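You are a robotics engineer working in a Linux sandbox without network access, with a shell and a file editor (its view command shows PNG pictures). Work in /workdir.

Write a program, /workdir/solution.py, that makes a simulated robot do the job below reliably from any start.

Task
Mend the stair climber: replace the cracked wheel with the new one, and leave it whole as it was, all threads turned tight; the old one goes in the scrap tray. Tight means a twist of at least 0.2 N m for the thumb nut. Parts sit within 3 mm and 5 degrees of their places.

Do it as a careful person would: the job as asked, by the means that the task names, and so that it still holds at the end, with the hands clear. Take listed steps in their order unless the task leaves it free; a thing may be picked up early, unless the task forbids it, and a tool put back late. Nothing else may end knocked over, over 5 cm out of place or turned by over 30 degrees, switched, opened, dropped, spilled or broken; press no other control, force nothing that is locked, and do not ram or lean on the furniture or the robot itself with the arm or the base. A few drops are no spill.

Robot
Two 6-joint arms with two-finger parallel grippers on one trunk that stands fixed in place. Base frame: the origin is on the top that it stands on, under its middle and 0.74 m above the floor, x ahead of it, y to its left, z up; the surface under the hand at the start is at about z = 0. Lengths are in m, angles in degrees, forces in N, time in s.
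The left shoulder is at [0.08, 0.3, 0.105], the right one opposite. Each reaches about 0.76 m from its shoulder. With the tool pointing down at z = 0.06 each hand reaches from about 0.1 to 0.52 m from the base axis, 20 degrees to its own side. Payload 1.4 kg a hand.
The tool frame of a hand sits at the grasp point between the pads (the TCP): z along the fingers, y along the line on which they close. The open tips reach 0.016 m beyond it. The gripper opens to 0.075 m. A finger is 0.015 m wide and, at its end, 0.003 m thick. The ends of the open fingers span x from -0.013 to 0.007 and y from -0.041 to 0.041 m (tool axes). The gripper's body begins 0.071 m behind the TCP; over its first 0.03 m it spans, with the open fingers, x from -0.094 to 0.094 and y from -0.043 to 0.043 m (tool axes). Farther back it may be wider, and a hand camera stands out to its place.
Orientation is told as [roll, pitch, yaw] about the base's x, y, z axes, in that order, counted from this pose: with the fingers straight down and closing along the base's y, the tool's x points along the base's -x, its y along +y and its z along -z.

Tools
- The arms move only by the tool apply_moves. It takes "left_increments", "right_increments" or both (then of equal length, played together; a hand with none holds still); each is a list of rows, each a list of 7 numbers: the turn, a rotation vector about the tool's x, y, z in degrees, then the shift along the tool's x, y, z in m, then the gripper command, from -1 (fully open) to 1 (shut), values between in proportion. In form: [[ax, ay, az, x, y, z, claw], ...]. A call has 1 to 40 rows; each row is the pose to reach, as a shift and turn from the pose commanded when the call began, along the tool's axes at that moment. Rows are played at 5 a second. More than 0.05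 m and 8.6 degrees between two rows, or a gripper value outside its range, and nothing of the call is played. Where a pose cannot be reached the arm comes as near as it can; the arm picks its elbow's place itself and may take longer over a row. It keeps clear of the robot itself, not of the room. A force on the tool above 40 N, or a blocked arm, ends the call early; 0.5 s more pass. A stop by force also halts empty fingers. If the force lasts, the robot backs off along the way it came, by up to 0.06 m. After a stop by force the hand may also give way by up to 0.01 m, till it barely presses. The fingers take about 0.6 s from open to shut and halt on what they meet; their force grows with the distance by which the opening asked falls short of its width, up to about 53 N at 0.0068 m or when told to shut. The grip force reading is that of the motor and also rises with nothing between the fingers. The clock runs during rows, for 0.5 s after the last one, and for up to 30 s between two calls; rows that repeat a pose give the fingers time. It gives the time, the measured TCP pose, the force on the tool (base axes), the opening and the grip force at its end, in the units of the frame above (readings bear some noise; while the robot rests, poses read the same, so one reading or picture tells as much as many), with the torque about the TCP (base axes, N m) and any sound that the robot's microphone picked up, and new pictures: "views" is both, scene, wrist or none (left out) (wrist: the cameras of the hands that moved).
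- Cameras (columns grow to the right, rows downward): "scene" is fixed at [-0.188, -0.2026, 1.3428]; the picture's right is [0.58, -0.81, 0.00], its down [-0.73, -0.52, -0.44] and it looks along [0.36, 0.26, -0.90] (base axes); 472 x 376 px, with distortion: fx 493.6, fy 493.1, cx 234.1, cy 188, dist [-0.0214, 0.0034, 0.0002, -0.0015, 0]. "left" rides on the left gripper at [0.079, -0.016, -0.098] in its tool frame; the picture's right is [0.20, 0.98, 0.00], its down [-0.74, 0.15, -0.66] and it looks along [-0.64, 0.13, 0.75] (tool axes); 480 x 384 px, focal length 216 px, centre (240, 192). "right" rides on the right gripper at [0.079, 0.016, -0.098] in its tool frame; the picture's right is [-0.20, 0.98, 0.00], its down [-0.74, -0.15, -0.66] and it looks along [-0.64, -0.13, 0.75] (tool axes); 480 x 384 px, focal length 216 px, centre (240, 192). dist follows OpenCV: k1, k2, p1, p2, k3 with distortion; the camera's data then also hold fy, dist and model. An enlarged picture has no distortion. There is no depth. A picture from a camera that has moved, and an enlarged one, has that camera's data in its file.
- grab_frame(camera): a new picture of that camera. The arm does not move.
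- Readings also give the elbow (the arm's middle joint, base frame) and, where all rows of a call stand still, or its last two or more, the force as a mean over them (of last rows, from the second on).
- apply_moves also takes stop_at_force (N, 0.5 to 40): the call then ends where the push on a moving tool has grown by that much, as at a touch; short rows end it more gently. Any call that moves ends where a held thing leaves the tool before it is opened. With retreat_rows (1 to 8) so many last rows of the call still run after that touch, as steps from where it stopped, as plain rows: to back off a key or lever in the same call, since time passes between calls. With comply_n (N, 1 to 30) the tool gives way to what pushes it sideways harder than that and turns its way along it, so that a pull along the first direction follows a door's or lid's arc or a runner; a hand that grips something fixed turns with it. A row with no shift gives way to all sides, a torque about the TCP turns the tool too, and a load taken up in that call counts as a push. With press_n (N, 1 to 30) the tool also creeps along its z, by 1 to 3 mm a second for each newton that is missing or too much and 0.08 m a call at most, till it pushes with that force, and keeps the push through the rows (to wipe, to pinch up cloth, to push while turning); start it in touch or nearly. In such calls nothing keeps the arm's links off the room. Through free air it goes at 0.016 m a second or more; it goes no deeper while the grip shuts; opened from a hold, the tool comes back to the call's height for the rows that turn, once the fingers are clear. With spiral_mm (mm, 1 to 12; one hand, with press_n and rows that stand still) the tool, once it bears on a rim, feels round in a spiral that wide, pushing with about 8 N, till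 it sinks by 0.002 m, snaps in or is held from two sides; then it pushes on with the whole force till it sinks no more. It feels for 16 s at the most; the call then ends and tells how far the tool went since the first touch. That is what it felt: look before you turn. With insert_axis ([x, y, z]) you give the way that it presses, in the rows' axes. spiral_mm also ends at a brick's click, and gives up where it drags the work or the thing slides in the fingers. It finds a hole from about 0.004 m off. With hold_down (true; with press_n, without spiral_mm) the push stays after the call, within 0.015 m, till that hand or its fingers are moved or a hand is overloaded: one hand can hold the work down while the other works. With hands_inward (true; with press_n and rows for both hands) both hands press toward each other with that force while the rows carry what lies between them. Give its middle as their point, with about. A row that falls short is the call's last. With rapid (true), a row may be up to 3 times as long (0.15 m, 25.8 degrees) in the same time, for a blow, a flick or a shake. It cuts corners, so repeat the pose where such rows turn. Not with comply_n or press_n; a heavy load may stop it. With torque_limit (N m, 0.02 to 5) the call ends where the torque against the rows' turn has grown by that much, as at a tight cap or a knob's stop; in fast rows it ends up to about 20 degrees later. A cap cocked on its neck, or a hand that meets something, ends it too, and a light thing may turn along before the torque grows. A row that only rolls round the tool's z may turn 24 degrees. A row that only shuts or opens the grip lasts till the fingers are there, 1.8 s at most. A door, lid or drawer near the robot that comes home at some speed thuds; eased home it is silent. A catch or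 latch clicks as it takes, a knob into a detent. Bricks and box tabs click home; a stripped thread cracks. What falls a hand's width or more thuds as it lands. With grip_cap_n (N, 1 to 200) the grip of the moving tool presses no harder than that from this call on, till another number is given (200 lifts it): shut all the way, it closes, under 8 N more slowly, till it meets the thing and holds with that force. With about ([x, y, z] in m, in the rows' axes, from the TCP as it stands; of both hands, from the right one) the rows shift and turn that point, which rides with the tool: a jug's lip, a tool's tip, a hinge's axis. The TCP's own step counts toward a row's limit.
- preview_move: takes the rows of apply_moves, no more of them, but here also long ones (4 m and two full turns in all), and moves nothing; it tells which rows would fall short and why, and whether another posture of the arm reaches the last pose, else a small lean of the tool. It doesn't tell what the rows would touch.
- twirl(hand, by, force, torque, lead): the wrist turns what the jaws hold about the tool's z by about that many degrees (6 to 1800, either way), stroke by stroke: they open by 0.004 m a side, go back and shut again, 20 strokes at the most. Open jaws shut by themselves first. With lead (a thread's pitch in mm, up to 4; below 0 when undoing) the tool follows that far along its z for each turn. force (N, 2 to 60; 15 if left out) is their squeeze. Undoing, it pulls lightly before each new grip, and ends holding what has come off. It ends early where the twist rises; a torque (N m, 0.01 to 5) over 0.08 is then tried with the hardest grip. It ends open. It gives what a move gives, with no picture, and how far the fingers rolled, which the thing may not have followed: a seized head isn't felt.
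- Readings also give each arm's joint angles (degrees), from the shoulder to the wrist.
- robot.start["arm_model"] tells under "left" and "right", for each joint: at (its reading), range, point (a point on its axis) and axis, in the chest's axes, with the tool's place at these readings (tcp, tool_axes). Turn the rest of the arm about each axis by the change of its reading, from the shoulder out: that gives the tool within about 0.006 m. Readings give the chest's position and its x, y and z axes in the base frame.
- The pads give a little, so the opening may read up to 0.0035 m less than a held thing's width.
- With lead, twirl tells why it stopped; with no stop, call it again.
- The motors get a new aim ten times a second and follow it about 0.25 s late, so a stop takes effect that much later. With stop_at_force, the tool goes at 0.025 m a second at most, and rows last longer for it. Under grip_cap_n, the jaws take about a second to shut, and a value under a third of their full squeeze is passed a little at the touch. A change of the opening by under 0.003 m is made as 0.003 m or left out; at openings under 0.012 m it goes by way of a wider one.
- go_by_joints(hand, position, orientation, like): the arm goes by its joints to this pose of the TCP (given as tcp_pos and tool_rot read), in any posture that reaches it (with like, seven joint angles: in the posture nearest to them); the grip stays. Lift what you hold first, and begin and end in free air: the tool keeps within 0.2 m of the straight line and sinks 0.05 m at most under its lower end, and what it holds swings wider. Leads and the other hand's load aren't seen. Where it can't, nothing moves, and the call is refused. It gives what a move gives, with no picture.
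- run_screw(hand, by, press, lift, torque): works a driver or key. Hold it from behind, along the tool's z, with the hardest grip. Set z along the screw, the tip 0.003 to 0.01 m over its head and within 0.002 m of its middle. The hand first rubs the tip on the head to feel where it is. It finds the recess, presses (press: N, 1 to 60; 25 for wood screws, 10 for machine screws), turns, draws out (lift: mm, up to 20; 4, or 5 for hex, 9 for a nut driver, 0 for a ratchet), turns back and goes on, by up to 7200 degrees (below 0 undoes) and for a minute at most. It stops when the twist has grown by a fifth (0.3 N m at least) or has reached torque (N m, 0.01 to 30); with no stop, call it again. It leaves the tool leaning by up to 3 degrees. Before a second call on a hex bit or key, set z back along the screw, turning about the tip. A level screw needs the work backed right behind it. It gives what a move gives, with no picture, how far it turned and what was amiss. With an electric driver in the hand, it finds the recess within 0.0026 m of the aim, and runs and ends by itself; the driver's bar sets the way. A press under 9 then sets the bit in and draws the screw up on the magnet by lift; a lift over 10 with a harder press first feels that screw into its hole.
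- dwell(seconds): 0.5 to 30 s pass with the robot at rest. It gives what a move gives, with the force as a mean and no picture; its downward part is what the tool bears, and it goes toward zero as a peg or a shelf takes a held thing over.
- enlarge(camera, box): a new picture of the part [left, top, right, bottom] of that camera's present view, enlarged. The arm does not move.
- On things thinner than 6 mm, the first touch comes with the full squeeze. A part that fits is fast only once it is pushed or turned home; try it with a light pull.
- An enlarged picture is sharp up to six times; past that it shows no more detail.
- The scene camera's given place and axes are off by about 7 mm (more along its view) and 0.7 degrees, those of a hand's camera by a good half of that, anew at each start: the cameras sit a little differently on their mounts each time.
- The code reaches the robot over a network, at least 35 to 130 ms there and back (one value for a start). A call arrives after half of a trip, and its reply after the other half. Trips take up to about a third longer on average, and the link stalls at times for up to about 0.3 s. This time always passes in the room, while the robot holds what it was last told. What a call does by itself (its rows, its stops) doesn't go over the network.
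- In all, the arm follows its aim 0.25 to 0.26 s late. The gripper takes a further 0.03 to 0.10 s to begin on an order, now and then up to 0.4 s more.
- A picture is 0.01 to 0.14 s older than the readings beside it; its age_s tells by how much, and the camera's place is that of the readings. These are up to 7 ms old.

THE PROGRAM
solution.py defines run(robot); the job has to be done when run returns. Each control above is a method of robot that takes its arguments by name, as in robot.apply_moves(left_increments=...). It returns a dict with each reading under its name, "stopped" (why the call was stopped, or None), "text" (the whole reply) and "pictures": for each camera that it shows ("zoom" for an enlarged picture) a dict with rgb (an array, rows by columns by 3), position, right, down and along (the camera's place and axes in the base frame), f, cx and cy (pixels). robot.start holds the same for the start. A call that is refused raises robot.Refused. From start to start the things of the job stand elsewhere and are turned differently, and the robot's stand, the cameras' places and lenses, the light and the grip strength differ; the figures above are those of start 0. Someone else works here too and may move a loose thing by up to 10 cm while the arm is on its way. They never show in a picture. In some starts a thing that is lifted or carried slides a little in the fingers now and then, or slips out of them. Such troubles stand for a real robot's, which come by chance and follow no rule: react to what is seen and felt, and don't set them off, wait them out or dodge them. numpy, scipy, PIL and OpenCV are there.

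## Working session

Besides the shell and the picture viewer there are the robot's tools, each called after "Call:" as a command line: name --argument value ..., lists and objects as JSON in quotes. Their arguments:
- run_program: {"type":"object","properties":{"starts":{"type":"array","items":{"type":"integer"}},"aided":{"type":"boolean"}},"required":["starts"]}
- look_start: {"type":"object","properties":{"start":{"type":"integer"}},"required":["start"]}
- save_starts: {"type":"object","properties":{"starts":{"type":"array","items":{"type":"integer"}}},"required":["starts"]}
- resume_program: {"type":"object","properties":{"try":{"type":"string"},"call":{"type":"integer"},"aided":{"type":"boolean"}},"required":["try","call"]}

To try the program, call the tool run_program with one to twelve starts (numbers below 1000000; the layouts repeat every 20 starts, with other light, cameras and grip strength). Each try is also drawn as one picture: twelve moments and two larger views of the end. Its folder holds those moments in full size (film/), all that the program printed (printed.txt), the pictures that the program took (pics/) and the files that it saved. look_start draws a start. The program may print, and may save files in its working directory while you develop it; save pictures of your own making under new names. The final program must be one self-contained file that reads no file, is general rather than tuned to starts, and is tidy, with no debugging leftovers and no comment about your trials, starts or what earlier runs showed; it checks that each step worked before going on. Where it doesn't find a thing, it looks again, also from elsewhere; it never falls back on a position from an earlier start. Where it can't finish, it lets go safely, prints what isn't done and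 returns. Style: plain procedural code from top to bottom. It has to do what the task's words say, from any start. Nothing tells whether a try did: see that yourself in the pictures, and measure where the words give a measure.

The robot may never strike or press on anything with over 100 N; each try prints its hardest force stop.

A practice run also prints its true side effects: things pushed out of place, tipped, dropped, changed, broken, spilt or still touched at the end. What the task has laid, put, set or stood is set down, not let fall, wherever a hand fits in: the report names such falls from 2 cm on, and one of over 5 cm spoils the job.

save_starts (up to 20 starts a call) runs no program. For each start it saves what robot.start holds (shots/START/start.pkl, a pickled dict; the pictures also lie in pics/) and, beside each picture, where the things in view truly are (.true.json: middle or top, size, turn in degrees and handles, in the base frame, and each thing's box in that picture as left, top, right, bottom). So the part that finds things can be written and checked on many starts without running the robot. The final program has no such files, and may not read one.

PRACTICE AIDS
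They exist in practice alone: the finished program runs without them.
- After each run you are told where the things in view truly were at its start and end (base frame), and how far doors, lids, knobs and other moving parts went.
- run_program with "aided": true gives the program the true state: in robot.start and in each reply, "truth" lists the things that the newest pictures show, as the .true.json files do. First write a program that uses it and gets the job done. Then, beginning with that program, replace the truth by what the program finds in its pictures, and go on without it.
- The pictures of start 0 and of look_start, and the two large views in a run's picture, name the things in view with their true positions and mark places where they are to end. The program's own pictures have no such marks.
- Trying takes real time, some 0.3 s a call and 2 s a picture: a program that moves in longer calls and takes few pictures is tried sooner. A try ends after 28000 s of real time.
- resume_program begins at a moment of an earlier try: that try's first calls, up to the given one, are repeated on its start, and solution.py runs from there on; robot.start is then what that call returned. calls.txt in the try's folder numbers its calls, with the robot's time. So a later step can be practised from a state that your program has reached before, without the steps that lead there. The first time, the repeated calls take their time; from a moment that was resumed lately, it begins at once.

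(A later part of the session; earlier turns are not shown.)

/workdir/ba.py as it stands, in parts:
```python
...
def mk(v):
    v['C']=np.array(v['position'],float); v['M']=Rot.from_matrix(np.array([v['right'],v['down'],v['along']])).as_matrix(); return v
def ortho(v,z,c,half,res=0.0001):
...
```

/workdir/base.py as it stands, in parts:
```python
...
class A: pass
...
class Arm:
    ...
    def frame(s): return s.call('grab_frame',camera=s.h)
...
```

```bash
mkdir -p /workdir/src; cd /workdir; python3 -c "
import pickle,numpy as np
for s in range(20):
    p=pickle.load(open(f'shots/{s}/start.pkl','rb'))['pictures']
    print(s,p['scene']['rgb'].shape,p['scene'].get('model'),p['scene'].get('dist'),round(p['scene']['f']-p['scene'].get('fy',0),1),p['left']['f'],p['right']['f'],p['right']['rgb'].shape,p['right'].get('dist'))
" | awk 'NR<=20'
cat > src/a_head.py <<'E'
"""Mend the stair climber: change its cracked wheel and close it up again.

Poses are 4 x 4 matrices. The arm's readings are off by millimetres and degrees, so the hand
camera measures each part by fitting its outline, and the arm is steered by those measurements.
"""
import cv2
import numpy as np
from scipy.ndimage import map_coordinates
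from scipy.spatial.transform import Rotation

# The parts (m). The climber's frame lies on the bench under its middle, x toward an axle.
AXLE_CIRCLE = 0.054
WHEEL_SEAT, PLATE_SEAT, NUT_SEAT, STUD_TOP = 0.025, 0.066, 0.071, 0.081
WHEEL_HEIGHT, PLATE_HEIGHT, NUT_HEIGHT = 0.040, 0.027, 0.0148
BOARD = (-0.065, 0.085, 0.085, 0.018)  # back, front, half width, top

# The hand and the arm.
TIP = 0.016  # the fingertips reach this far beyond the TCP
FULL_OPENING = 0.075
JOINTS = [0, 1, 3, 4, 5, 6]  # of the seven joint readings, the ones that exist
LAG = np.array([0.4, 0.9, 0.8, 0.65, 0.6, 0.55])  # degrees by which friction holds each joint back
DOWN = np.diag([-1.0, 1.0, -1.0])
UP = np.array([0.0, 0.0, 1.0])

# Picture channels; each outline names the one that is higher inside it than outside.
LIGHT, DARK, TEAL, WOOD, WARM, RED = range(6)


class Trouble(Exception):
    """A step can't be finished."""


# ---------------------------------------------------------------- geometry

def pose(position=(0, 0, 0), rotation=None):
    T = np.eye(4)
    T[:3, 3] = position
    if rotation is not None:
        T[:3, :3] = rotation
    return T


def turn(vector):
    """Rotation matrix of a rotation vector in radians."""
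    return cv2.Rodrigues(np.asarray(vector, float))[0]


def turn_vector(rotation):
    return Rotation.from_matrix(rotation).as_rotvec()


def level(position, yaw=0.0):
    return pose(position, turn(UP * np.radians(yaw)))


def hand_down(position, yaw):
    return level(position, yaw) @ pose(rotation=DOWN)


def raised(T, height):
    return pose((0, 0, height)) @ T


def inverse(T):
    return pose(-T[:3, :3].T @ T[:3, 3], T[:3, :3].T)


def carry(T, points):
    return np.asarray(points) @ T[:3, :3].T + T[:3, 3]


def difference(A, B):
    """Shift and turn, in base axes, that take pose B to pose A."""
    return np.r_[A[:3, 3] - B[:3, 3], turn_vector(A[:3, :3] @ B[:3, :3].T)]


def nudged(T, step):
    return pose(T[:3, 3] + step[:3], turn(step[3:]) @ T[:3, :3])


def heading(T):
    return np.degrees(np.arctan2(-T[0, 1], T[1, 1]))


def lean(T):
    return np.degrees(np.arccos(min(1.0, abs(T[2, 2]))))


def wrapped(angle, period=360.0):
    return (angle + period / 2) % period - period / 2


def distance(a, b):
    return float(np.hypot(a[0] - b[0], a[1] - b[1]))


AXLES = [level((0, 0, 0), 120 * k)[:3, 0] * AXLE_CIRCLE for k in range(3)]


E
cat > src/b_shapes.py <<'E'
# ---------------------------------------------------------------- outlines of the parts
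# An outline is an array with a row for each point: place, tangent, outward normal, channel.
# Solids are upright cylinders: x, y, radius, foot, top.

def circle(centre, radius, channel, count):
    angle = (np.arange(count) + 0.5) * 2 * np.pi / count
    out = np.c_[np.cos(angle), np.sin(angle), np.zeros(count)]
    return np.c_[centre + radius * out, np.cross(UP, out), out, np.full(count, channel)]


def segment(a, b, channel, count, out=None):
    a, b = np.asarray(a, float), np.asarray(b, float)
    along = (b - a) / np.linalg.norm(b - a)
    out = np.cross(along, UP) if out is None else out
    share = (np.arange(count)[:, None] + 0.5) / count
    return np.c_[a + share * (b - a), np.tile(np.r_[along, out, channel], (count, 1))]


def placed(outline, T):
    R = T[:3, :3].T
    return np.c_[carry(T, outline[:, :3]), outline[:, 3:6] @ R, outline[:, 6:9] @ R, outline[:, 9]]


def with_walls(outline, eye, foot):
    """Where a wall faces the eye, the silhouette runs along its foot."""
    facing = ((eye - outline[:, :3]) * outline[:, 6:9]).sum(1) > 0
    outline = outline.copy()
    outline[facing, 2] = foot
    return outline


def in_sight(outline, eye, solids):
    """The points of an outline that no solid hides from the eye."""
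    if not len(solids):
        return outline
    solids = np.asarray(solids)
    points, rays = outline[:, None, :3], (eye - outline[:, :3])[:, None]
    enter = np.clip((solids[:, 3] - points[..., 2]) / rays[..., 2], 0, 1)
    leave = np.clip((solids[:, 4] - points[..., 2]) / rays[..., 2], 0, 1)
    offset = solids[:, :2] - points[..., :2]
    share = (offset * rays[..., :2]).sum(-1) / ((rays[..., :2] ** 2).sum(-1) + 1e-12)
    gap = np.linalg.norm(offset - np.clip(share, enter, leave)[..., None] * rays[..., :2], axis=-1)
    hidden = (gap < solids[:, 2]) & (solids[:, 4] > points[..., 2] + 0.0015)
    return outline[~hidden.any(1)]


def star_outline(top):
    corner, side = np.array([0.0116, -0.0201, top]), np.array([AXLE_CIRCLE, -0.014, top])
    mirror = np.array([1, -1, 1])
    end = circle(np.array([AXLE_CIRCLE, 0, top]), 0.0138, TEAL, 24)
    arm = np.vstack([segment(corner, side, TEAL, 12), end[end[:, 6] > 0.2],
                     segment(side * mirror, corner * mirror, TEAL, 12)])
    return np.vstack([placed(arm, level((0, 0, 0), 120 * k)) for k in range(3)])


def plate_solids(foot):
    arms = [[*(axle * t)[:2], 0.0235 - 0.009 * t, foot, foot + 0.005]
            for axle in AXLES for t in np.linspace(0.15, 1, 6)]
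    return arms + [[0, 0, 0.016, foot, foot + PLATE_HEIGHT]]


def wheel_solids(x, y, foot):
    return [[x, y, 0.039, foot + 0.003, foot + 0.028], [x, y, 0.013, foot, foot + WHEEL_HEIGHT]]


def nut_solids(x, y, foot):
    return [[x, y, 0.0137, foot, foot + NUT_HEIGHT]]


def plate_outline(eye):
    rim = in_sight(with_walls(star_outline(0.0044), eye, 0.0009), eye, plate_solids(0)[-1:])
    return np.vstack([rim, circle(UP * PLATE_HEIGHT, 0.0057, DARK, 20)])


def rim_outline():
    return circle(UP * 0.0303, 0.0281, LIGHT, 48)


def ring_outline():
    return circle(UP * (NUT_HEIGHT + 0.0002), 0.0055, WARM, 24)


def climber_solids(state):
    solids = plate_solids(PLATE_SEAT) if state["plate"] else []
    for axle, wheel, nut in zip(AXLES, state["wheels"], state["nuts"]):
        solids.append([*axle[:2], 0.0055, 0.02, STUD_TOP])
        if wheel:
            solids += wheel_solids(*axle[:2], WHEEL_SEAT)
        if nut:
            solids += nut_solids(*axle[:2], NUT_SEAT)
    return solids


def climber_outline(eye, state):
    back, front, half, top = BOARD
    corners = [(back, -half, top), (front, -half, top), (front, half, top), (back, half, top)]
    board = np.vstack([segment(corners[k - 1], corners[k], WOOD, 20) for k in range(4)])
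    parts = [placed(with_walls(board, carry(inverse(state["board"]), eye), 0.0), state["board"])]
    if state["plate"]:
        parts.append(placed(plate_outline(eye - UP * PLATE_SEAT), pose(UP * PLATE_SEAT)))
    else:
        parts.append(with_walls(star_outline(0.0234), eye, 0.0189))
    for axle, wheel, nut in zip(AXLES, state["wheels"], state["nuts"]):
        if wheel == "sound":
            parts.append(placed(rim_outline(), pose(axle + UP * WHEEL_SEAT)))
        if nut == "tight":
            parts.append(placed(ring_outline(), pose(axle + UP * NUT_SEAT)))
    return in_sight(np.vstack(parts), eye, climber_solids(state))


def finger_outline(opening):
    """The silhouette of the fingertips, in the tool's frame."""
    parts = []
    for side in (1, -1):
        def at(x, thick, z):
            return np.array([x, side * (opening / 2 + thick), z])
        outward = np.array([0.0, side, 0.0])
        parts += [segment(at(0.0057, 0.0031, 0.0143), at(0.0057, 0.0072, -0.008), DARK, 14, outward),
                  segment(at(0.0057, 0.0088, -0.0135), at(0.0057, 0.0135, -0.025), DARK, 8, outward),
                  segment(at(0.0057, 0.0012, 0.0167), at(0.0057, 0.0023, 0.0167), DARK, 5, UP),
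                  segment(at(0.0045, 0, 0.016), at(-0.0042, 0, 0.016), DARK, 8, -outward)]
    return np.vstack(parts)


def finger_hulls(opening):
    """Convex pieces that make up the fingers and their rail, in the tool's frame."""
    sections = [(0.017, -0.006, 0.003), (-0.010, -0.025, 0.008), (-0.054, -0.05, 0.026), (-0.08, -0.09, 0.03)]
    hulls = []
    for side in (1, -1):
        slices = [[(x, side * (opening / 2 + t), z) for x in (0.006, back) for t in (0, thick)]
                  for z, back, thick in sections]
        hulls += [np.array(a + b) for a, b in zip(slices, slices[1:])]
    hulls.append(np.array([(x, y, z) for x in (-0.09, -0.004) for y in (-0.06, 0.06) for z in (-0.058, -0.09)]))
    return hulls


E
cat > src/c_vision.py <<'E'
# ---------------------------------------------------------------- pictures

def make_view(picture, camera=None):
    """A picture with its channels; camera is its pose, if not the one that it came with."""
    rgb = cv2.GaussianBlur(np.asarray(picture["rgb"], np.float32), (0, 0), 0.8)
    r, g, b = rgb.transpose(2, 0, 1)
    light = (r + g + b) / 3
    return {"rgb": rgb, "channels": np.stack([light, -light, (g + b) / 2 - r, r - b, r, r - g]),
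            "camera": camera_pose(picture) if camera is None else camera,
            "f": picture["f"], "centre": np.array([picture["cx"], picture["cy"]]) - 0.5,
            "k1": picture["dist"][0] if "dist" in picture else 0.0,
            "open": np.ones(light.shape, np.uint8)}


def camera_pose(picture):
    axes = np.array([picture["right"], picture["down"], picture["along"]], float).T
    return pose(picture["position"], Rotation.from_matrix(axes).as_matrix())


def seen_from(view, T):
    """The same view, told in the frame in which its present frame has the pose T."""
    return dict(view, camera=T @ view["camera"])


def project(view, points):
    local = (np.asarray(points) - view["camera"][:3, 3]) @ view["camera"][:3, :3]
    flat = local[..., :2] / np.maximum(local[..., 2:], 1e-3)
    if view["k1"]:
        flat = flat * (1 + view["k1"] * np.minimum((flat ** 2).sum(-1, keepdims=True), 1.0))
    return view["centre"] + view["f"] * flat


def cover(view, hulls, margin):
    """Marks what these convex bodies hide in the view."""
    for hull in hulls:
        corners = cv2.convexHull(np.clip(project(view, hull), -5000, 5000).astype(np.int32))
        cv2.fillConvexPoly(view["open"], corners, 0)
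        cv2.polylines(view["open"], [corners], True, 0, max(1, int(2 * margin * view["f"] / 0.12)))


def is_open(view, pixels):
    height, width = view["open"].shape
    u, v = np.round(pixels).astype(int).T
    inside = (u > 3) & (u < width - 4) & (v > 3) & (v < height - 4)
    return inside & (view["open"][np.clip(v, 0, height - 1), np.clip(u, 0, width - 1)] > 0)


def trace(view, shape, T):
    """The shape's outline as the view shows it: points, pixels, normals in the picture, channels."""
    outline = placed(shape(carry(inverse(T), view["camera"][:3, 3])), T)
    outline = outline[is_open(view, project(view, outline[:, :3]))]
    points = outline[:, :3]
    pixels = project(view, points)
    along = project(view, points + 1e-4 * outline[:, 3:6]) - pixels
    normals = np.c_[along[:, 1], -along[:, 0]] / (np.linalg.norm(along, axis=1, keepdims=True) + 1e-12)
    outward = project(view, points + 1e-4 * outline[:, 6:9]) - pixels
    return points, pixels, normals * np.sign((outward * normals).sum(1, keepdims=True)), outline[:, 9]


def edge_offsets(view, pixels, normals, channels, reach):
    """How far along each normal the picture's edge lies, and whether there is one."""
    steps = np.arange(-reach - 2, reach + 3)
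    sideways = np.array([-1.5, 0, 1.5])[:, None] * normals[:, None, None, ::-1] * [1, -1]
    grid = pixels[:, None, None] + steps[:, None, None] * normals[:, None, None] + sideways
    layer = np.broadcast_to(channels[:, None, None], grid.shape[:3])
    profile = map_coordinates(view["channels"], [layer, grid[..., 1], grid[..., 0]], order=1, mode="nearest").mean(2)
    fall = (profile[:, :-2] - profile[:, 2:]) / 2
    best = 1 + np.argmax(fall[:, 1:-1] * np.exp(-0.5 * (steps[2:-2] / reach) ** 2), axis=1)
    before, peak, after = (fall[np.arange(len(best)), best + k] for k in (-1, 0, 1))
    offset = steps[1:-1][best] + 0.5 * (before - after) / np.minimum(before - 2 * peak + after, -1e-6)
    return offset, (peak > 2.5) & (peak >= before) & (peak >= after)


def slide_to_edges(view, shape, T, span):
    """Shifts the pose across the view, by up to span (m), to where the outline meets most edges."""
    _, pixels, normals, channels = trace(view, shape, T)
    if len(pixels) < 10:
        return T
    depth = (T[:3, 3] - view["camera"][:3, 3]) @ view["camera"][:3, 2]
    scale = view["f"] / depth
    step = max(1.5, span * scale / 16)
    soft = np.stack([cv2.GaussianBlur(c, (0, 0), 0.6 * step) for c in view["channels"]])
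    line = np.arange(-16, 17) * step
    line = line[abs(line) <= span * scale + 0.01]
    shifts = np.stack(np.meshgrid(line, line), -1).reshape(-1, 2)
    height, width = view["open"].shape

    def level_at(offset):
        at = np.round(pixels + offset * normals + shifts[:, None]).astype(int)
        return soft[channels.astype(int), np.clip(at[..., 1], 0, height - 1), np.clip(at[..., 0], 0, width - 1)]

    best = shifts[np.argmax(np.tanh((level_at(-step) - level_at(step)) / 20).mean(1))]
    return pose(view["camera"][:3, :2] @ best / scale) @ T


def fit_pose(views, shape, guess, spread, span=0.0):
    """Fits a shape's pose to the edges in the views.

    spread is how far the guess may be off: three lengths (m) and three angles (degrees), in the
    shape's axes. Returns the pose, the share of the outline that lies on edges, and the fit's
    information matrix.
    """
    axes = np.kron(np.eye(2), guess[:3, :3])
    prior = axes @ np.diag(1 / np.r_[spread[:3], np.radians(spread[3:])] ** 2) @ axes.T
    T = slide_to_edges(views[0], shape, guess, span) if span else guess
    for width in (0.0035, 0.0025, 0.0016, 0.001, 0.0007, 0.0005, 0.0005):
        rows, offsets, scales, total = [], [], [], 0
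        for view in views:
            points, pixels, normals, channels = trace(view, shape, T)
            total += len(points)
            if not len(points):
                continue
            camera = view["camera"]
            depth = (points - camera[:3, 3]) @ camera[:3, 2]
            reach = max(2, int(round(width * view["f"] / np.median(depth))))
            offset, found = edge_offsets(view, pixels, normals, channels, reach)
            inward = -(normals * (pixels - view["centre"])).sum(1) / view["f"]
            slope = np.c_[normals, inward] @ camera[:3, :3].T * (view["f"] / depth)[:, None]
            rows.append(np.c_[slope, np.cross(points - T[:3, 3], slope)][found])
            offsets.append(offset[found])
            scales.append(np.full(found.sum(), reach / 4))
        if sum(map(len, offsets)) < 8:
            return guess, 0.0, np.zeros((6, 6))
        rows, offsets, scales = np.vstack(rows), np.concatenate(offsets), np.concatenate(scales)
        step = np.zeros(6)
        for _ in range(4):
            weight = 1 / (scales ** 2 + (offsets - rows @ step) ** 2) / 4
            weight *= abs(offsets - rows @ step) < 4 * scales
            information = rows.T @ (rows * weight[:, None])
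            step = np.linalg.solve(information + prior, rows.T @ (weight * offsets) + prior @ difference(guess, T))
        T = nudged(T, step)
    return T, float((abs(offsets - rows @ step) < 2 * scales).sum() / total), information


# ---------------------------------------------------------------- finding things on the bench

def ground_grid(centre, half, pitch):
    line = np.arange(-half, half + pitch / 2, pitch)
    return np.stack(np.meshgrid(centre[0] + line, centre[1] + line, indexing="ij"), -1)


def from_above(view, grid, height):
    """The picture laid onto a level plane, and where on it the picture shows something."""
    points = np.concatenate([grid, np.full(grid.shape[:2] + (1,), height)], -1)
    pixels = np.clip(project(view, points), -1e4, 1e4).astype(np.float32)
    rgb = cv2.remap(view["rgb"], pixels[..., 0], pixels[..., 1], cv2.INTER_LINEAR)
    shown = cv2.remap(view["open"], pixels[..., 0], pixels[..., 1], cv2.INTER_NEAREST) > 0
    ahead = (points - view["camera"][:3, 3]) @ view["camera"][:3, 2] > 0.02
    return rgb, shown & ahead


def colour_at(view, points):
    pixels = project(view, points)
    return np.stack([map_coordinates(view["rgb"][..., k], pixels.T[::-1], order=1, mode="nearest")
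                     for k in range(3)], -1)


def tealness(rgb):
    return ((rgb[..., 1] + rgb[..., 2]) / 2 - rgb[..., 0]) / (rgb.mean(-1) + 15)


def redness(rgb):
    return (rgb[..., 0] - rgb[..., 1] - np.abs(rgb[..., 1] - rgb[..., 2])) / (rgb[..., 0] + 20)


def peaks(score, grid, gap, least):
    """The best places of a score map, best first: (score, xy, cell)."""
    score, found = score.copy(), []
    while len(found) < 8 and score.max() > least:
        cell = np.unravel_index(np.argmax(score), score.shape)
        found.append((float(score[cell]), grid[cell], cell))
        score[np.linalg.norm(grid - grid[cell], axis=-1) < gap] = -np.inf
    return found


def find_stars(view, centre, half, foot):
    """Where a star plate with its foot at this height may lie: (score, pose)."""
    pitch = 0.002
    grid = ground_grid(centre, half, pitch)
    rgb, shown = from_above(view, grid, foot + 0.005)
    teal = (np.clip((tealness(rgb) - 0.15) / 0.2, 0, 1) * shown).astype(np.float32)
    scores, yaws = [], np.arange(-60, 60, 4)
    for yaw in yaws:
        corners = carry(level((0, 0, 0), yaw), star_outline(0)[:, :3])[:, 1::-1]
        inside = cv2.fillPoly(np.zeros((85, 85), np.float32), [np.round(corners / pitch + 42).astype(np.int32)], 1)
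        around = cv2.dilate(inside, np.ones((11, 11))) - inside
        scores.append(cv2.filter2D(teal, -1, inside / inside.sum() - around / around.sum(),
                                   borderType=cv2.BORDER_CONSTANT))
    best = np.argmax(scores, axis=0)
    return [(score, level((*xy, foot), yaws[best[cell]]))
            for score, xy, cell in peaks(np.max(scores, axis=0), grid, 0.06, 0.4)]


def find_rings(view, centre, half, height, inner, outer, channel, least):
    """Where a light round patch lies within a darker ring: (score, xy)."""
    pitch = (outer - inner) / 4
    grid = ground_grid(centre, half, pitch)
    rgb, shown = from_above(view, grid, height)
    value = np.log(10 + (rgb[..., 0] if channel == WARM else rgb.mean(-1)))
    contrasts = []
    for angle in np.arange(16) * np.pi / 8:
        shifts = [-np.round(np.array([np.cos(angle), np.sin(angle)]) * r / pitch).astype(int) for r in (inner, outer)]
        both = np.roll(shown, shifts[0], (0, 1)) & np.roll(shown, shifts[1], (0, 1))
        contrasts.append(both * np.clip(np.roll(value, shifts[0], (0, 1)) - np.roll(value, shifts[1], (0, 1)), -1, 0.9))
    score = np.sort(contrasts, axis=0)[2:10].mean(0)
    return [(s, xy) for s, xy, _ in peaks(score, grid, 2 * outer, least)]


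def find_wheels(view, centre, half):
    return [(s, level((*xy, 0))) for s, xy in find_rings(view, centre, half, 0.03, 0.024, 0.032, LIGHT, 0.4)]


def find_tray(view, centre, half):
    """The middle of the red that the view shows at the height of the tray's rim, and its area."""
    pitch = 0.003
    grid = ground_grid(centre, half, pitch)
    rgb, shown = from_above(view, grid, 0.025)
    red = cv2.morphologyEx(((redness(rgb) > 0.3) & shown).astype(np.uint8), cv2.MORPH_OPEN, np.ones((3, 3)))
    count, labels, stats, _ = cv2.connectedComponentsWithStats(red)
    if count < 2:
        return None, 0.0
    cells = grid[labels == 1 + np.argmax(stats[1:, cv2.CC_STAT_AREA])]
    middle, (width, length), angle = cv2.minAreaRect(cells.astype(np.float32))
    return level((*middle, 0), angle + (90 if length > width else 0)), len(cells) * pitch ** 2


E
cat > t.py <<'E'
import pickle,json,time
exec(''.join(open(f'src/{n}.py').read() for n in ('a_head','b_shapes','c_vision')))
np.set_printoptions(precision=1,suppress=True,linewidth=200)
M={'left':[],'right':[]}
for s in range(20):
    st=pickle.load(open(f'shots/{s}/start.pkl','rb')); tr=json.load(open(f'shots/{s}/pics/000_scene.true.json'))['things']
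    v=make_view(st['pictures']['scene']); t=time.time()
    nuts=np.mean([x['centre'] for x in tr if x['name']=='thumb nut'],0); w=tr[0]['centre']; tray=[x['centre'] for x in tr if x['name']=='scrap tray' and 'centre' in x][0]
    a=find_stars(v,(0.3,0),0.55,PLATE_SEAT); b=[x for x in find_wheels(v,(0.3,0),0.55) if distance(x[1][:3,3],nuts)>0.11]; c=find_tray(v,(0.3,0),0.6)
    print(s,[(round(x,2),(T[:2,3]-nuts[:2])*1000,round(heading(T))) for x,T in a[:2]],[(round(x,2),(T[:2,3]-w[:2])*1000) for x,T in b[:2]],(c[0][:2,3]-tray[:2])*1000,round(heading(c[0])),round(c[1]*1e4),round(time.time()-t,1))
    for h in M:
        T=pose(st[h+'_tcp_pos'],Rotation.from_euler('xyz',st[h+'_tool_rot'],degrees=True).as_matrix()@DOWN)
        v=seen_from(make_view(st['pictures'][h]),inverse(T))
        F,sup,_=fit_pose([v],lambda e:finger_outline(0.075),np.eye(4),[.005]*3+[.01]*3,0.01)
        M[h].append(np.r_[F[:3,3]*1000,sup*100])
for h in M: m=np.array(M[h]); print(h,m.T); m=m[m[:,3]>70]; print(m.mean(0),m.std(0))
E
python3 t.py | sed 's/array//g'
```

```text
0 (376, 472, 3) radial [-0.0214  0.0034  0.0002 -0.0015  0.    ] 0.5 216.4 216.4 (384, 480, 3) None
1 (376, 472, 3) radial [-0.0214  0.0034  0.0002 -0.0015  0.    ] 0.5 216.4 216.4 (384, 480, 3) None
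2 (376, 472, 3) radial [-0.0214  0.0034  0.0002 -0.0015  0.    ] 0.5 216.4 216.4 (384, 480, 3) None
3 (376, 472, 3) radial [-0.0214  0.0034  0.0002 -0.0015  0.    ] 0.5 216.4 216.4 (384, 480, 3) None
4 (376, 472, 3) radial [-0.0214  0.0034  0.0002 -0.0015  0.    ] 0.5 216.4 216.4 (384, 480, 3) None
5 (376, 472, 3) radial [-0.0214  0.0034  0.0002 -0.0015  0.    ] 0.4 216.4 216.4 (384, 480, 3) None
6 (376, 472, 3) radial [-0.0214  0.0034  0.0002 -0.0015  0.    ] 0.4 216.4 216.4 (384, 480, 3) None
7 (376, 472, 3) radial [-0.0214  0.0034  0.0002 -0.0015  0.    ] 0.5 216.4 216.4 (384, 480, 3) None
8 (376, 472, 3) radial [-0.0214  0.0034  0.0002 -0.0015  0.    ] 0.5 216.4 216.4 (384, 480, 3) None
9 (376, 472, 3) radial [-0.0214  0.0034  0.0002 -0.0015  0.    ] 0.4 216.4 216.4 (384, 480, 3) None
10 (376, 472, 3) radial [-0.0214  0.0034  0.0002 -0.0015  0.    ] 0.5 216.4 216.4 (384, 480, 3) None
11 (376, 472, 3) radial [-0.0214  0.0034  0.0002 -0.0015  0.    ] 0.5 216.4 216.4 (384, 480, 3) None
12 (376, 472, 3) radial [-0.0214  0.0034  0.0002 -0.0015  0.    ] 0.4 216.4 216.4 (384, 480, 3) None
13 (376, 472, 3) radial [-0.0214  0.0034  0.0002 -0.0015  0.    ] 0.5 216.4 216.4 (384, 480, 3) None
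14 (376, 472, 3) radial [-0.0214  0.0034  0.0002 -0.0015  0.    ] 0.4 216.4 216.4 (384, 480, 3) None
15 (376, 472, 3) radial [-0.0214  0.0034  0.0002 -0.0015  0.    ] 0.3 216.4 216.4 (384, 480, 3) None
16 (376, 472, 3) radial [-0.0214  0.0034  0.0002 -0.0015  0.    ] 0.5 216.4 216.4 (384, 480, 3) None
17 (376, 472, 3) radial [-0.0214  0.0034  0.0002 -0.0015  0.    ] 0.4 216.4 216.4 (384, 480, 3) None
18 (376, 472, 3) radial [-0.0214  0.0034  0.0002 -0.0015  0.    ] 0.4 216.4 216.4 (384, 480, 3) None
19 (376, 472, 3) radial [-0.0214  0.0034  0.0002 -0.0015  0.    ] 0.5 216.4 216.4 (384, 480, 3) None
0 [(0.66, ([-5.,  6.]), 0)] [(0.87, ([-4.,  7.]))] [-3.  5.] 90 194 0.7
1 [(0.65, ([  3., -20.]), 0)] [(0.65, ([  1., -24.]))] [  3.5 -25. ] 90 217 0.6
2 [(0.68, ([-9., -8.]), 0)] [(0.9, ([-6., -6.]))] [-7.5 41. ] 180 72 0.6
3 [(0.65, ([-11.,   0.]), 0)] [(0.83, ([-7.,  3.]))] [-9.  5.] 90 186 0.6
4 [(0.71, ([-13., -16.]), 0)] [(0.86, ([-13., -18.]))] [-16.5 -14.5] 90 180 0.7
5 [(0.64, ([-1., -8.]), 0)] [(0.83, ([ 0., -7.]))] [ -1.5 -64. ] 180 28 0.6
6 [(0.7, ([-25.,   0.]), 0)] [] [-22.5  11. ] 90 168 0.6
7 [(0.66, ([5., 4.]), 0)] [(0.84, ([6., 5.]))] [  8. -28.] 180 74 0.7
8 [(0.68, ([-21.,  22.]), 0)] [(0.77, ([-22.,  24.]))] [-19.5  27.5] 90 210 0.7
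9 [(0.64, ([-7., 18.]), 0)] [(0.81, ([-6., 21.]))] [-39.3 -44.7] 142 19 0.7
10 [(0.67, ([ -1., -26.]), 0)] [(0.88, ([  1., -28.]))] [ -13.5 -104.6] 160 26 0.7
11 [(0.68, ([1., 0.]), 0)] [(0.76, ([ 3., -2.]))] [ -3.2 -73. ] 160 37 0.6
12 [(0.64, ([-19.,  10.]), 0)] [(0.68, ([-19.,   8.]))] [-18.   14.5] 90 216 0.6
13 [(0.64, ([ 20., -12.]), 44)] [(0.63, ([ 22., -13.]))] [ 23.  -14.5] 135 205 0.6
14 [(0.67, ([-5.,  0.]), 0)] [(0.85, ([-2.,  2.]))] [ 9.4 63.4] 149 55 0.6
15 [(0.66, ([-1., -4.]), 0)] [(0.9, ([ 1., -3.]))] [ -0.  -50.5] 180 55 0.6
16 [(0.69, ([-5.,  6.]), 0)] [(0.73, ([-2.,  7.]))] [-4.5 14.5] 90 194 0.6
17 [(0.67, ([-11., -14.]), 0)] [(0.86, ([-10., -12.]))] [-10.5 -31. ] 90 135 0.6
18 [(0.67, ([-15.,  -2.]), 0)] [(0.86, ([-12.,   0.]))] [-15.  -33.5] 0 96 0.6
19 [(0.66, ([-3., -2.]), 0)] [(0.85, ([ 0., -6.]))] [-2.5 -1. ] 90 214 0.6
left [[ 1.6  3.3  0.1 -1.2  4.1 -2.6 -6.5  3.   5.2 -4.9  2.   0.7 -0.4  2.3  1.6  0.4  3.9 -5.4  2.5 -3.5]
 [ 1.3  2.4 -1.9  3.8  0.9 -1.8 -2.5 -1.2 -1.1 -1.2 -0.2 -2.8  0.1  1.1 -1.4 -1.2 -1.   0.6 -2.1 -1.6]
 [-6.7 -3.9 -1.6  2.4 -1.6  0.5  0.8 -2.5  2.4  3.4 -3.7 -5.2 -1.6 -1.  -5.8 -2.6 -4.   5.  -1.4  0.4]
 [88.6 80.  97.1 88.6 91.4 77.1 88.6 50.  95.7 85.7 88.6 85.7 85.7 94.3 90.  87.1 52.9 84.3 77.1 94.3]]
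[-0.  -0.4 -1.1 87.8] [3.3 1.7 3.2 5.6]
right [[ -0.7   0.    1.6   5.4   1.7  -2.5   1.   -3.5   1.8   5.6   1.7  -0.1  -2.2   4.    0.    1.    3.9   4.1   3.8   8.5]
 [ -3.3  -2.2   1.6   2.7  -2.5   1.    3.7  -2.3   0.1   4.5   1.5   2.4   0.   -2.6   2.7  -0.5  -3.   -0.6  -0.6   1.4]
 [ -1.8   1.1   0.2  -3.8  -4.8  -4.9  -5.3  -3.6  -7.9  -6.    0.5   2.4   0.9  -5.7   0.   -3.1  -4.5  -8.1  -7.7  -5. ]
 [ 82.9  90.  100.   84.3  92.9  90.   92.9  88.6  92.9  91.4  98.6  82.9  82.9  75.7  88.6  94.3  97.1  88.6  90.   68.6]]
[ 1.4  0.1 -3.3 89.7] [2.5 2.3 3.2 5.9]
```

```bash
cd /workdir && ls -la . src runs | head -80 && cat src/a_head.py
```

```text
.:
total 64
drwxr-xr-x  8 agent agent 4096 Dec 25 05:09 .
drwxr-xr-x 22 root  root  4096 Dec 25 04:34 ..
-rw-r--r--  1 agent agent 2917 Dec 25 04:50 ba.py
-rw-r--r--  1 agent agent 1895 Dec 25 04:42 base.py
-rw-r--r--  1 agent agent 1252 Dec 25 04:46 kin.py
-rw-r--r--  1 agent agent  384 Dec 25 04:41 mont.py
drwxr-xr-x  2 agent agent 4096 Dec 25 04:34 pics
-rw-r--r--  1 agent agent  745 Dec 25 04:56 plot.py
drwxr-xr-x 12 agent agent 4096 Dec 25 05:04 runs
-rw-r--r--  1 agent agent  435 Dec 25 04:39 sheet.py
drwxr-xr-x 22 agent agent 4096 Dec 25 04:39 shots
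-rw-r--r--  1 agent agent 3564 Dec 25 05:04 solution.py
drwxr-xr-x  2 agent agent 4096 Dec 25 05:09 src
drwxr-xr-x  3 agent agent 4096 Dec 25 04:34 start0
-rw-r--r--  1 agent agent 1354 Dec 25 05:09 t.py
drwxr-xr-x  2 agent agent 4096 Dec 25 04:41 tmp

runs:
total 48
drwxr-xr-x 12 agent agent 4096 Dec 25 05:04 .
drwxr-xr-x  8 agent agent 4096 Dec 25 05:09 ..
drwxr-xr-x  3 agent agent 4096 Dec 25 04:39 002_start1
drwxr-xr-x  4 agent agent 4096 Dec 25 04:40 003_start4
drwxr-xr-x  4 agent agent 4096 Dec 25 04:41 004_start4
drwxr-xr-x  4 agent agent 4096 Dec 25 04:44 005_start4
drwxr-xr-x  4 agent agent 4096 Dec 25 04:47 006_start4
drwxr-xr-x  4 agent agent 4096 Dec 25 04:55 007_start4
drwxr-xr-x  4 agent agent 4096 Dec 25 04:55 007_start9
drwxr-xr-x  4 agent agent 4096 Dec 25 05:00 008_start24
drwxr-xr-x  4 agent agent 4096 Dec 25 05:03 009_start24
drwxr-xr-x  4 agent agent 4096 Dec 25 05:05 010_start4

src:
total 32
drwxr-xr-x 2 agent agent  4096 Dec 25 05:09 .
drwxr-xr-x 8 agent agent  4096 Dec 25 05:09 ..
-rw-r--r-- 1 agent agent  2731 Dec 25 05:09 a_head.py
-rw-r--r-- 1 agent agent  5805 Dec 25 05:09 b_shapes.py
-rw-r--r-- 1 agent agent 11244 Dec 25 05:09 c_vision.py
"""Mend the stair climber: change its cracked wheel and close it up again.

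Poses are 4 x 4 matrices. The arm's readings are off by millimetres and degrees, so the hand
camera measures each part by fitting its outline, and the arm is steered by those measurements.
"""
import cv2
import numpy as np
from scipy.ndimage import map_coordinates
from scipy.spatial.transform import Rotation

# The parts (m). The climber's frame lies on the bench under its middle, x toward an axle.
AXLE_CIRCLE = 0.054
WHEEL_SEAT, PLATE_SEAT, NUT_SEAT, STUD_TOP = 0.025, 0.066, 0.071, 0.081
WHEEL_HEIGHT, PLATE_HEIGHT, NUT_HEIGHT = 0.040, 0.027, 0.0148
BOARD = (-0.065, 0.085, 0.085, 0.018)  # back, front, half width, top

# The hand and the arm.
TIP = 0.016  # the fingertips reach this far beyond the TCP
FULL_OPENING = 0.075
JOINTS = [0, 1, 3, 4, 5, 6]  # of the seven joint readings, the ones that exist
LAG = np.array([0.4, 0.9, 0.8, 0.65, 0.6, 0.55])  # degrees by which friction holds each joint back
DOWN = np.diag([-1.0, 1.0, -1.0])
UP = np.array([0.0, 0.0, 1.0])

# Picture channels; each outline names the one that is higher inside it than outside.
LIGHT, DARK, TEAL, WOOD, WARM, RED = range(6)


class Trouble(Exception):
    """A step can't be finished."""


# ---------------------------------------------------------------- geometry

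def pose(position=(0, 0, 0), rotation=None):
    T = np.eye(4)
    T[:3, 3] = position
    if rotation is not None:
        T[:3, :3] = rotation
    return T


def turn(vector):
    """Rotation matrix of a rotation vector in radians."""
    return cv2.Rodrigues(np.asarray(vector, float))[0]


def turn_vector(rotation):
    return Rotation.from_matrix(rotation).as_rotvec()


def level(position, yaw=0.0):
    return pose(position, turn(UP * np.radians(yaw)))


def hand_down(position, yaw):
    return level(position, yaw) @ pose(rotation=DOWN)


def raised(T, height):
    return pose((0, 0, height)) @ T


def inverse(T):
    return pose(-T[:3, :3].T @ T[:3, 3], T[:3, :3].T)


def carry(T, points):
    return np.asarray(points) @ T[:3, :3].T + T[:3, 3]


def difference(A, B):
    """Shift and turn, in base axes, that take pose B to pose A."""
    return np.r_[A[:3, 3] - B[:3, 3], turn_vector(A[:3, :3] @ B[:3, :3].T)]


def nudged(T, step):
    return pose(T[:3, 3] + step[:3], turn(step[3:]) @ T[:3, :3])


def heading(T):
    return np.degrees(np.arctan2(-T[0, 1], T[1, 1]))


def lean(T):
    return np.degrees(np.arccos(min(1.0, abs(T[2, 2]))))


def wrapped(angle, period=360.0):
    return (angle + period / 2) % period - period / 2


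def distance(a, b):
    return float(np.hypot(a[0] - b[0], a[1] - b[1]))


AXLES = [level((0, 0, 0), 120 * k)[:3, 0] * AXLE_CIRCLE for k in range(3)]
```

```bash
cd /workdir && cat src/b_shapes.py
```

```text
# ---------------------------------------------------------------- outlines of the parts
# An outline is an array with a row for each point: place, tangent, outward normal, channel.
# Solids are upright cylinders: x, y, radius, foot, top.

def circle(centre, radius, channel, count):
    angle = (np.arange(count) + 0.5) * 2 * np.pi / count
    out = np.c_[np.cos(angle), np.sin(angle), np.zeros(count)]
    return np.c_[centre + radius * out, np.cross(UP, out), out, np.full(count, channel)]


def segment(a, b, channel, count, out=None):
    a, b = np.asarray(a, float), np.asarray(b, float)
    along = (b - a) / np.linalg.norm(b - a)
    out = np.cross(along, UP) if out is None else out
    share = (np.arange(count)[:, None] + 0.5) / count
    return np.c_[a + share * (b - a), np.tile(np.r_[along, out, channel], (count, 1))]


def placed(outline, T):
    R = T[:3, :3].T
    return np.c_[carry(T, outline[:, :3]), outline[:, 3:6] @ R, outline[:, 6:9] @ R, outline[:, 9]]


def with_walls(outline, eye, foot):
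    """Where a wall faces the eye, the silhouette runs along its foot."""
    facing = ((eye - outline[:, :3]) * outline[:, 6:9]).sum(1) > 0
    outline = outline.copy()
    outline[facing, 2] = foot
    return outline


def in_sight(outline, eye, solids):
    """The points of an outline that no solid hides from the eye."""
    if not len(solids):
        return outline
    solids = np.asarray(solids)
    points, rays = outline[:, None, :3], (eye - outline[:, :3])[:, None]
    enter = np.clip((solids[:, 3] - points[..., 2]) / rays[..., 2], 0, 1)
    leave = np.clip((solids[:, 4] - points[..., 2]) / rays[..., 2], 0, 1)
    offset = solids[:, :2] - points[..., :2]
    share = (offset * rays[..., :2]).sum(-1) / ((rays[..., :2] ** 2).sum(-1) + 1e-12)
    gap = np.linalg.norm(offset - np.clip(share, enter, leave)[..., None] * rays[..., :2], axis=-1)
    hidden = (gap < solids[:, 2]) & (solids[:, 4] > points[..., 2] + 0.0015)
    return outline[~hidden.any(1)]


def star_outline(top):
    corner, side = np.array([0.0116, -0.0201, top]), np.array([AXLE_CIRCLE, -0.014, top])
    mirror = np.array([1, -1, 1])
    end = circle(np.array([AXLE_CIRCLE, 0, top]), 0.0138, TEAL, 24)
    arm = np.vstack([segment(corner, side, TEAL, 12), end[end[:, 6] > 0.2],
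                     segment(side * mirror, corner * mirror, TEAL, 12)])
    return np.vstack([placed(arm, level((0, 0, 0), 120 * k)) for k in range(3)])


def plate_solids(foot):
    arms = [[*(axle * t)[:2], 0.0235 - 0.009 * t, foot, foot + 0.005]
            for axle in AXLES for t in np.linspace(0.15, 1, 6)]
    return arms + [[0, 0, 0.016, foot, foot + PLATE_HEIGHT]]


def wheel_solids(x, y, foot):
    return [[x, y, 0.039, foot + 0.003, foot + 0.028], [x, y, 0.013, foot, foot + WHEEL_HEIGHT]]


def nut_solids(x, y, foot):
    return [[x, y, 0.0137, foot, foot + NUT_HEIGHT]]


def plate_outline(eye):
    rim = in_sight(with_walls(star_outline(0.0044), eye, 0.0009), eye, plate_solids(0)[-1:])
    return np.vstack([rim, circle(UP * PLATE_HEIGHT, 0.0057, DARK, 20)])


def rim_outline():
    return circle(UP * 0.0303, 0.0281, LIGHT, 48)


def ring_outline():
    return circle(UP * (NUT_HEIGHT + 0.0002), 0.0055, WARM, 24)


def climber_solids(state):
    solids = plate_solids(PLATE_SEAT) if state["plate"] else []
    for axle, wheel, nut in zip(AXLES, state["wheels"], state["nuts"]):
        solids.append([*axle[:2], 0.0055, 0.02, STUD_TOP])
        if wheel:
            solids += wheel_solids(*axle[:2], WHEEL_SEAT)
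        if nut:
            solids += nut_solids(*axle[:2], NUT_SEAT)
    return solids


def climber_outline(eye, state):
    back, front, half, top = BOARD
    corners = [(back, -half, top), (front, -half, top), (front, half, top), (back, half, top)]
    board = np.vstack([segment(corners[k - 1], corners[k], WOOD, 20) for k in range(4)])
    parts = [placed(with_walls(board, carry(inverse(state["board"]), eye), 0.0), state["board"])]
    if state["plate"]:
        parts.append(placed(plate_outline(eye - UP * PLATE_SEAT), pose(UP * PLATE_SEAT)))
    else:
        parts.append(with_walls(star_outline(0.0234), eye, 0.0189))
    for axle, wheel, nut in zip(AXLES, state["wheels"], state["nuts"]):
        if wheel == "sound":
            parts.append(placed(rim_outline(), pose(axle + UP * WHEEL_SEAT)))
        if nut == "tight":
            parts.append(placed(ring_outline(), pose(axle + UP * NUT_SEAT)))
    return in_sight(np.vstack(parts), eye, climber_solids(state))


def finger_outline(opening):
    """The silhouette of the fingertips, in the tool's frame."""
    parts = []
    for side in (1, -1):
        def at(x, thick, z):
            return np.array([x, side * (opening / 2 + thick), z])
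        outward = np.array([0.0, side, 0.0])
        parts += [segment(at(0.0057, 0.0031, 0.0143), at(0.0057, 0.0072, -0.008), DARK, 14, outward),
                  segment(at(0.0057, 0.0088, -0.0135), at(0.0057, 0.0135, -0.025), DARK, 8, outward),
                  segment(at(0.0057, 0.0012, 0.0167), at(0.0057, 0.0023, 0.0167), DARK, 5, UP),
                  segment(at(0.0045, 0, 0.016), at(-0.0042, 0, 0.016), DARK, 8, -outward)]
    return np.vstack(parts)


def finger_hulls(opening):
    """Convex pieces that make up the fingers and their rail, in the tool's frame."""
    sections = [(0.017, -0.006, 0.003), (-0.010, -0.025, 0.008), (-0.054, -0.05, 0.026), (-0.08, -0.09, 0.03)]
    hulls = []
    for side in (1, -1):
        slices = [[(x, side * (opening / 2 + t), z) for x in (0.006, back) for t in (0, thick)]
                  for z, back, thick in sections]
        hulls += [np.array(a + b) for a, b in zip(slices, slices[1:])]
    hulls.append(np.array([(x, y, z) for x in (-0.09, -0.004) for y in (-0.06, 0.06) for z in (-0.058, -0.09)]))
    return hulls
```

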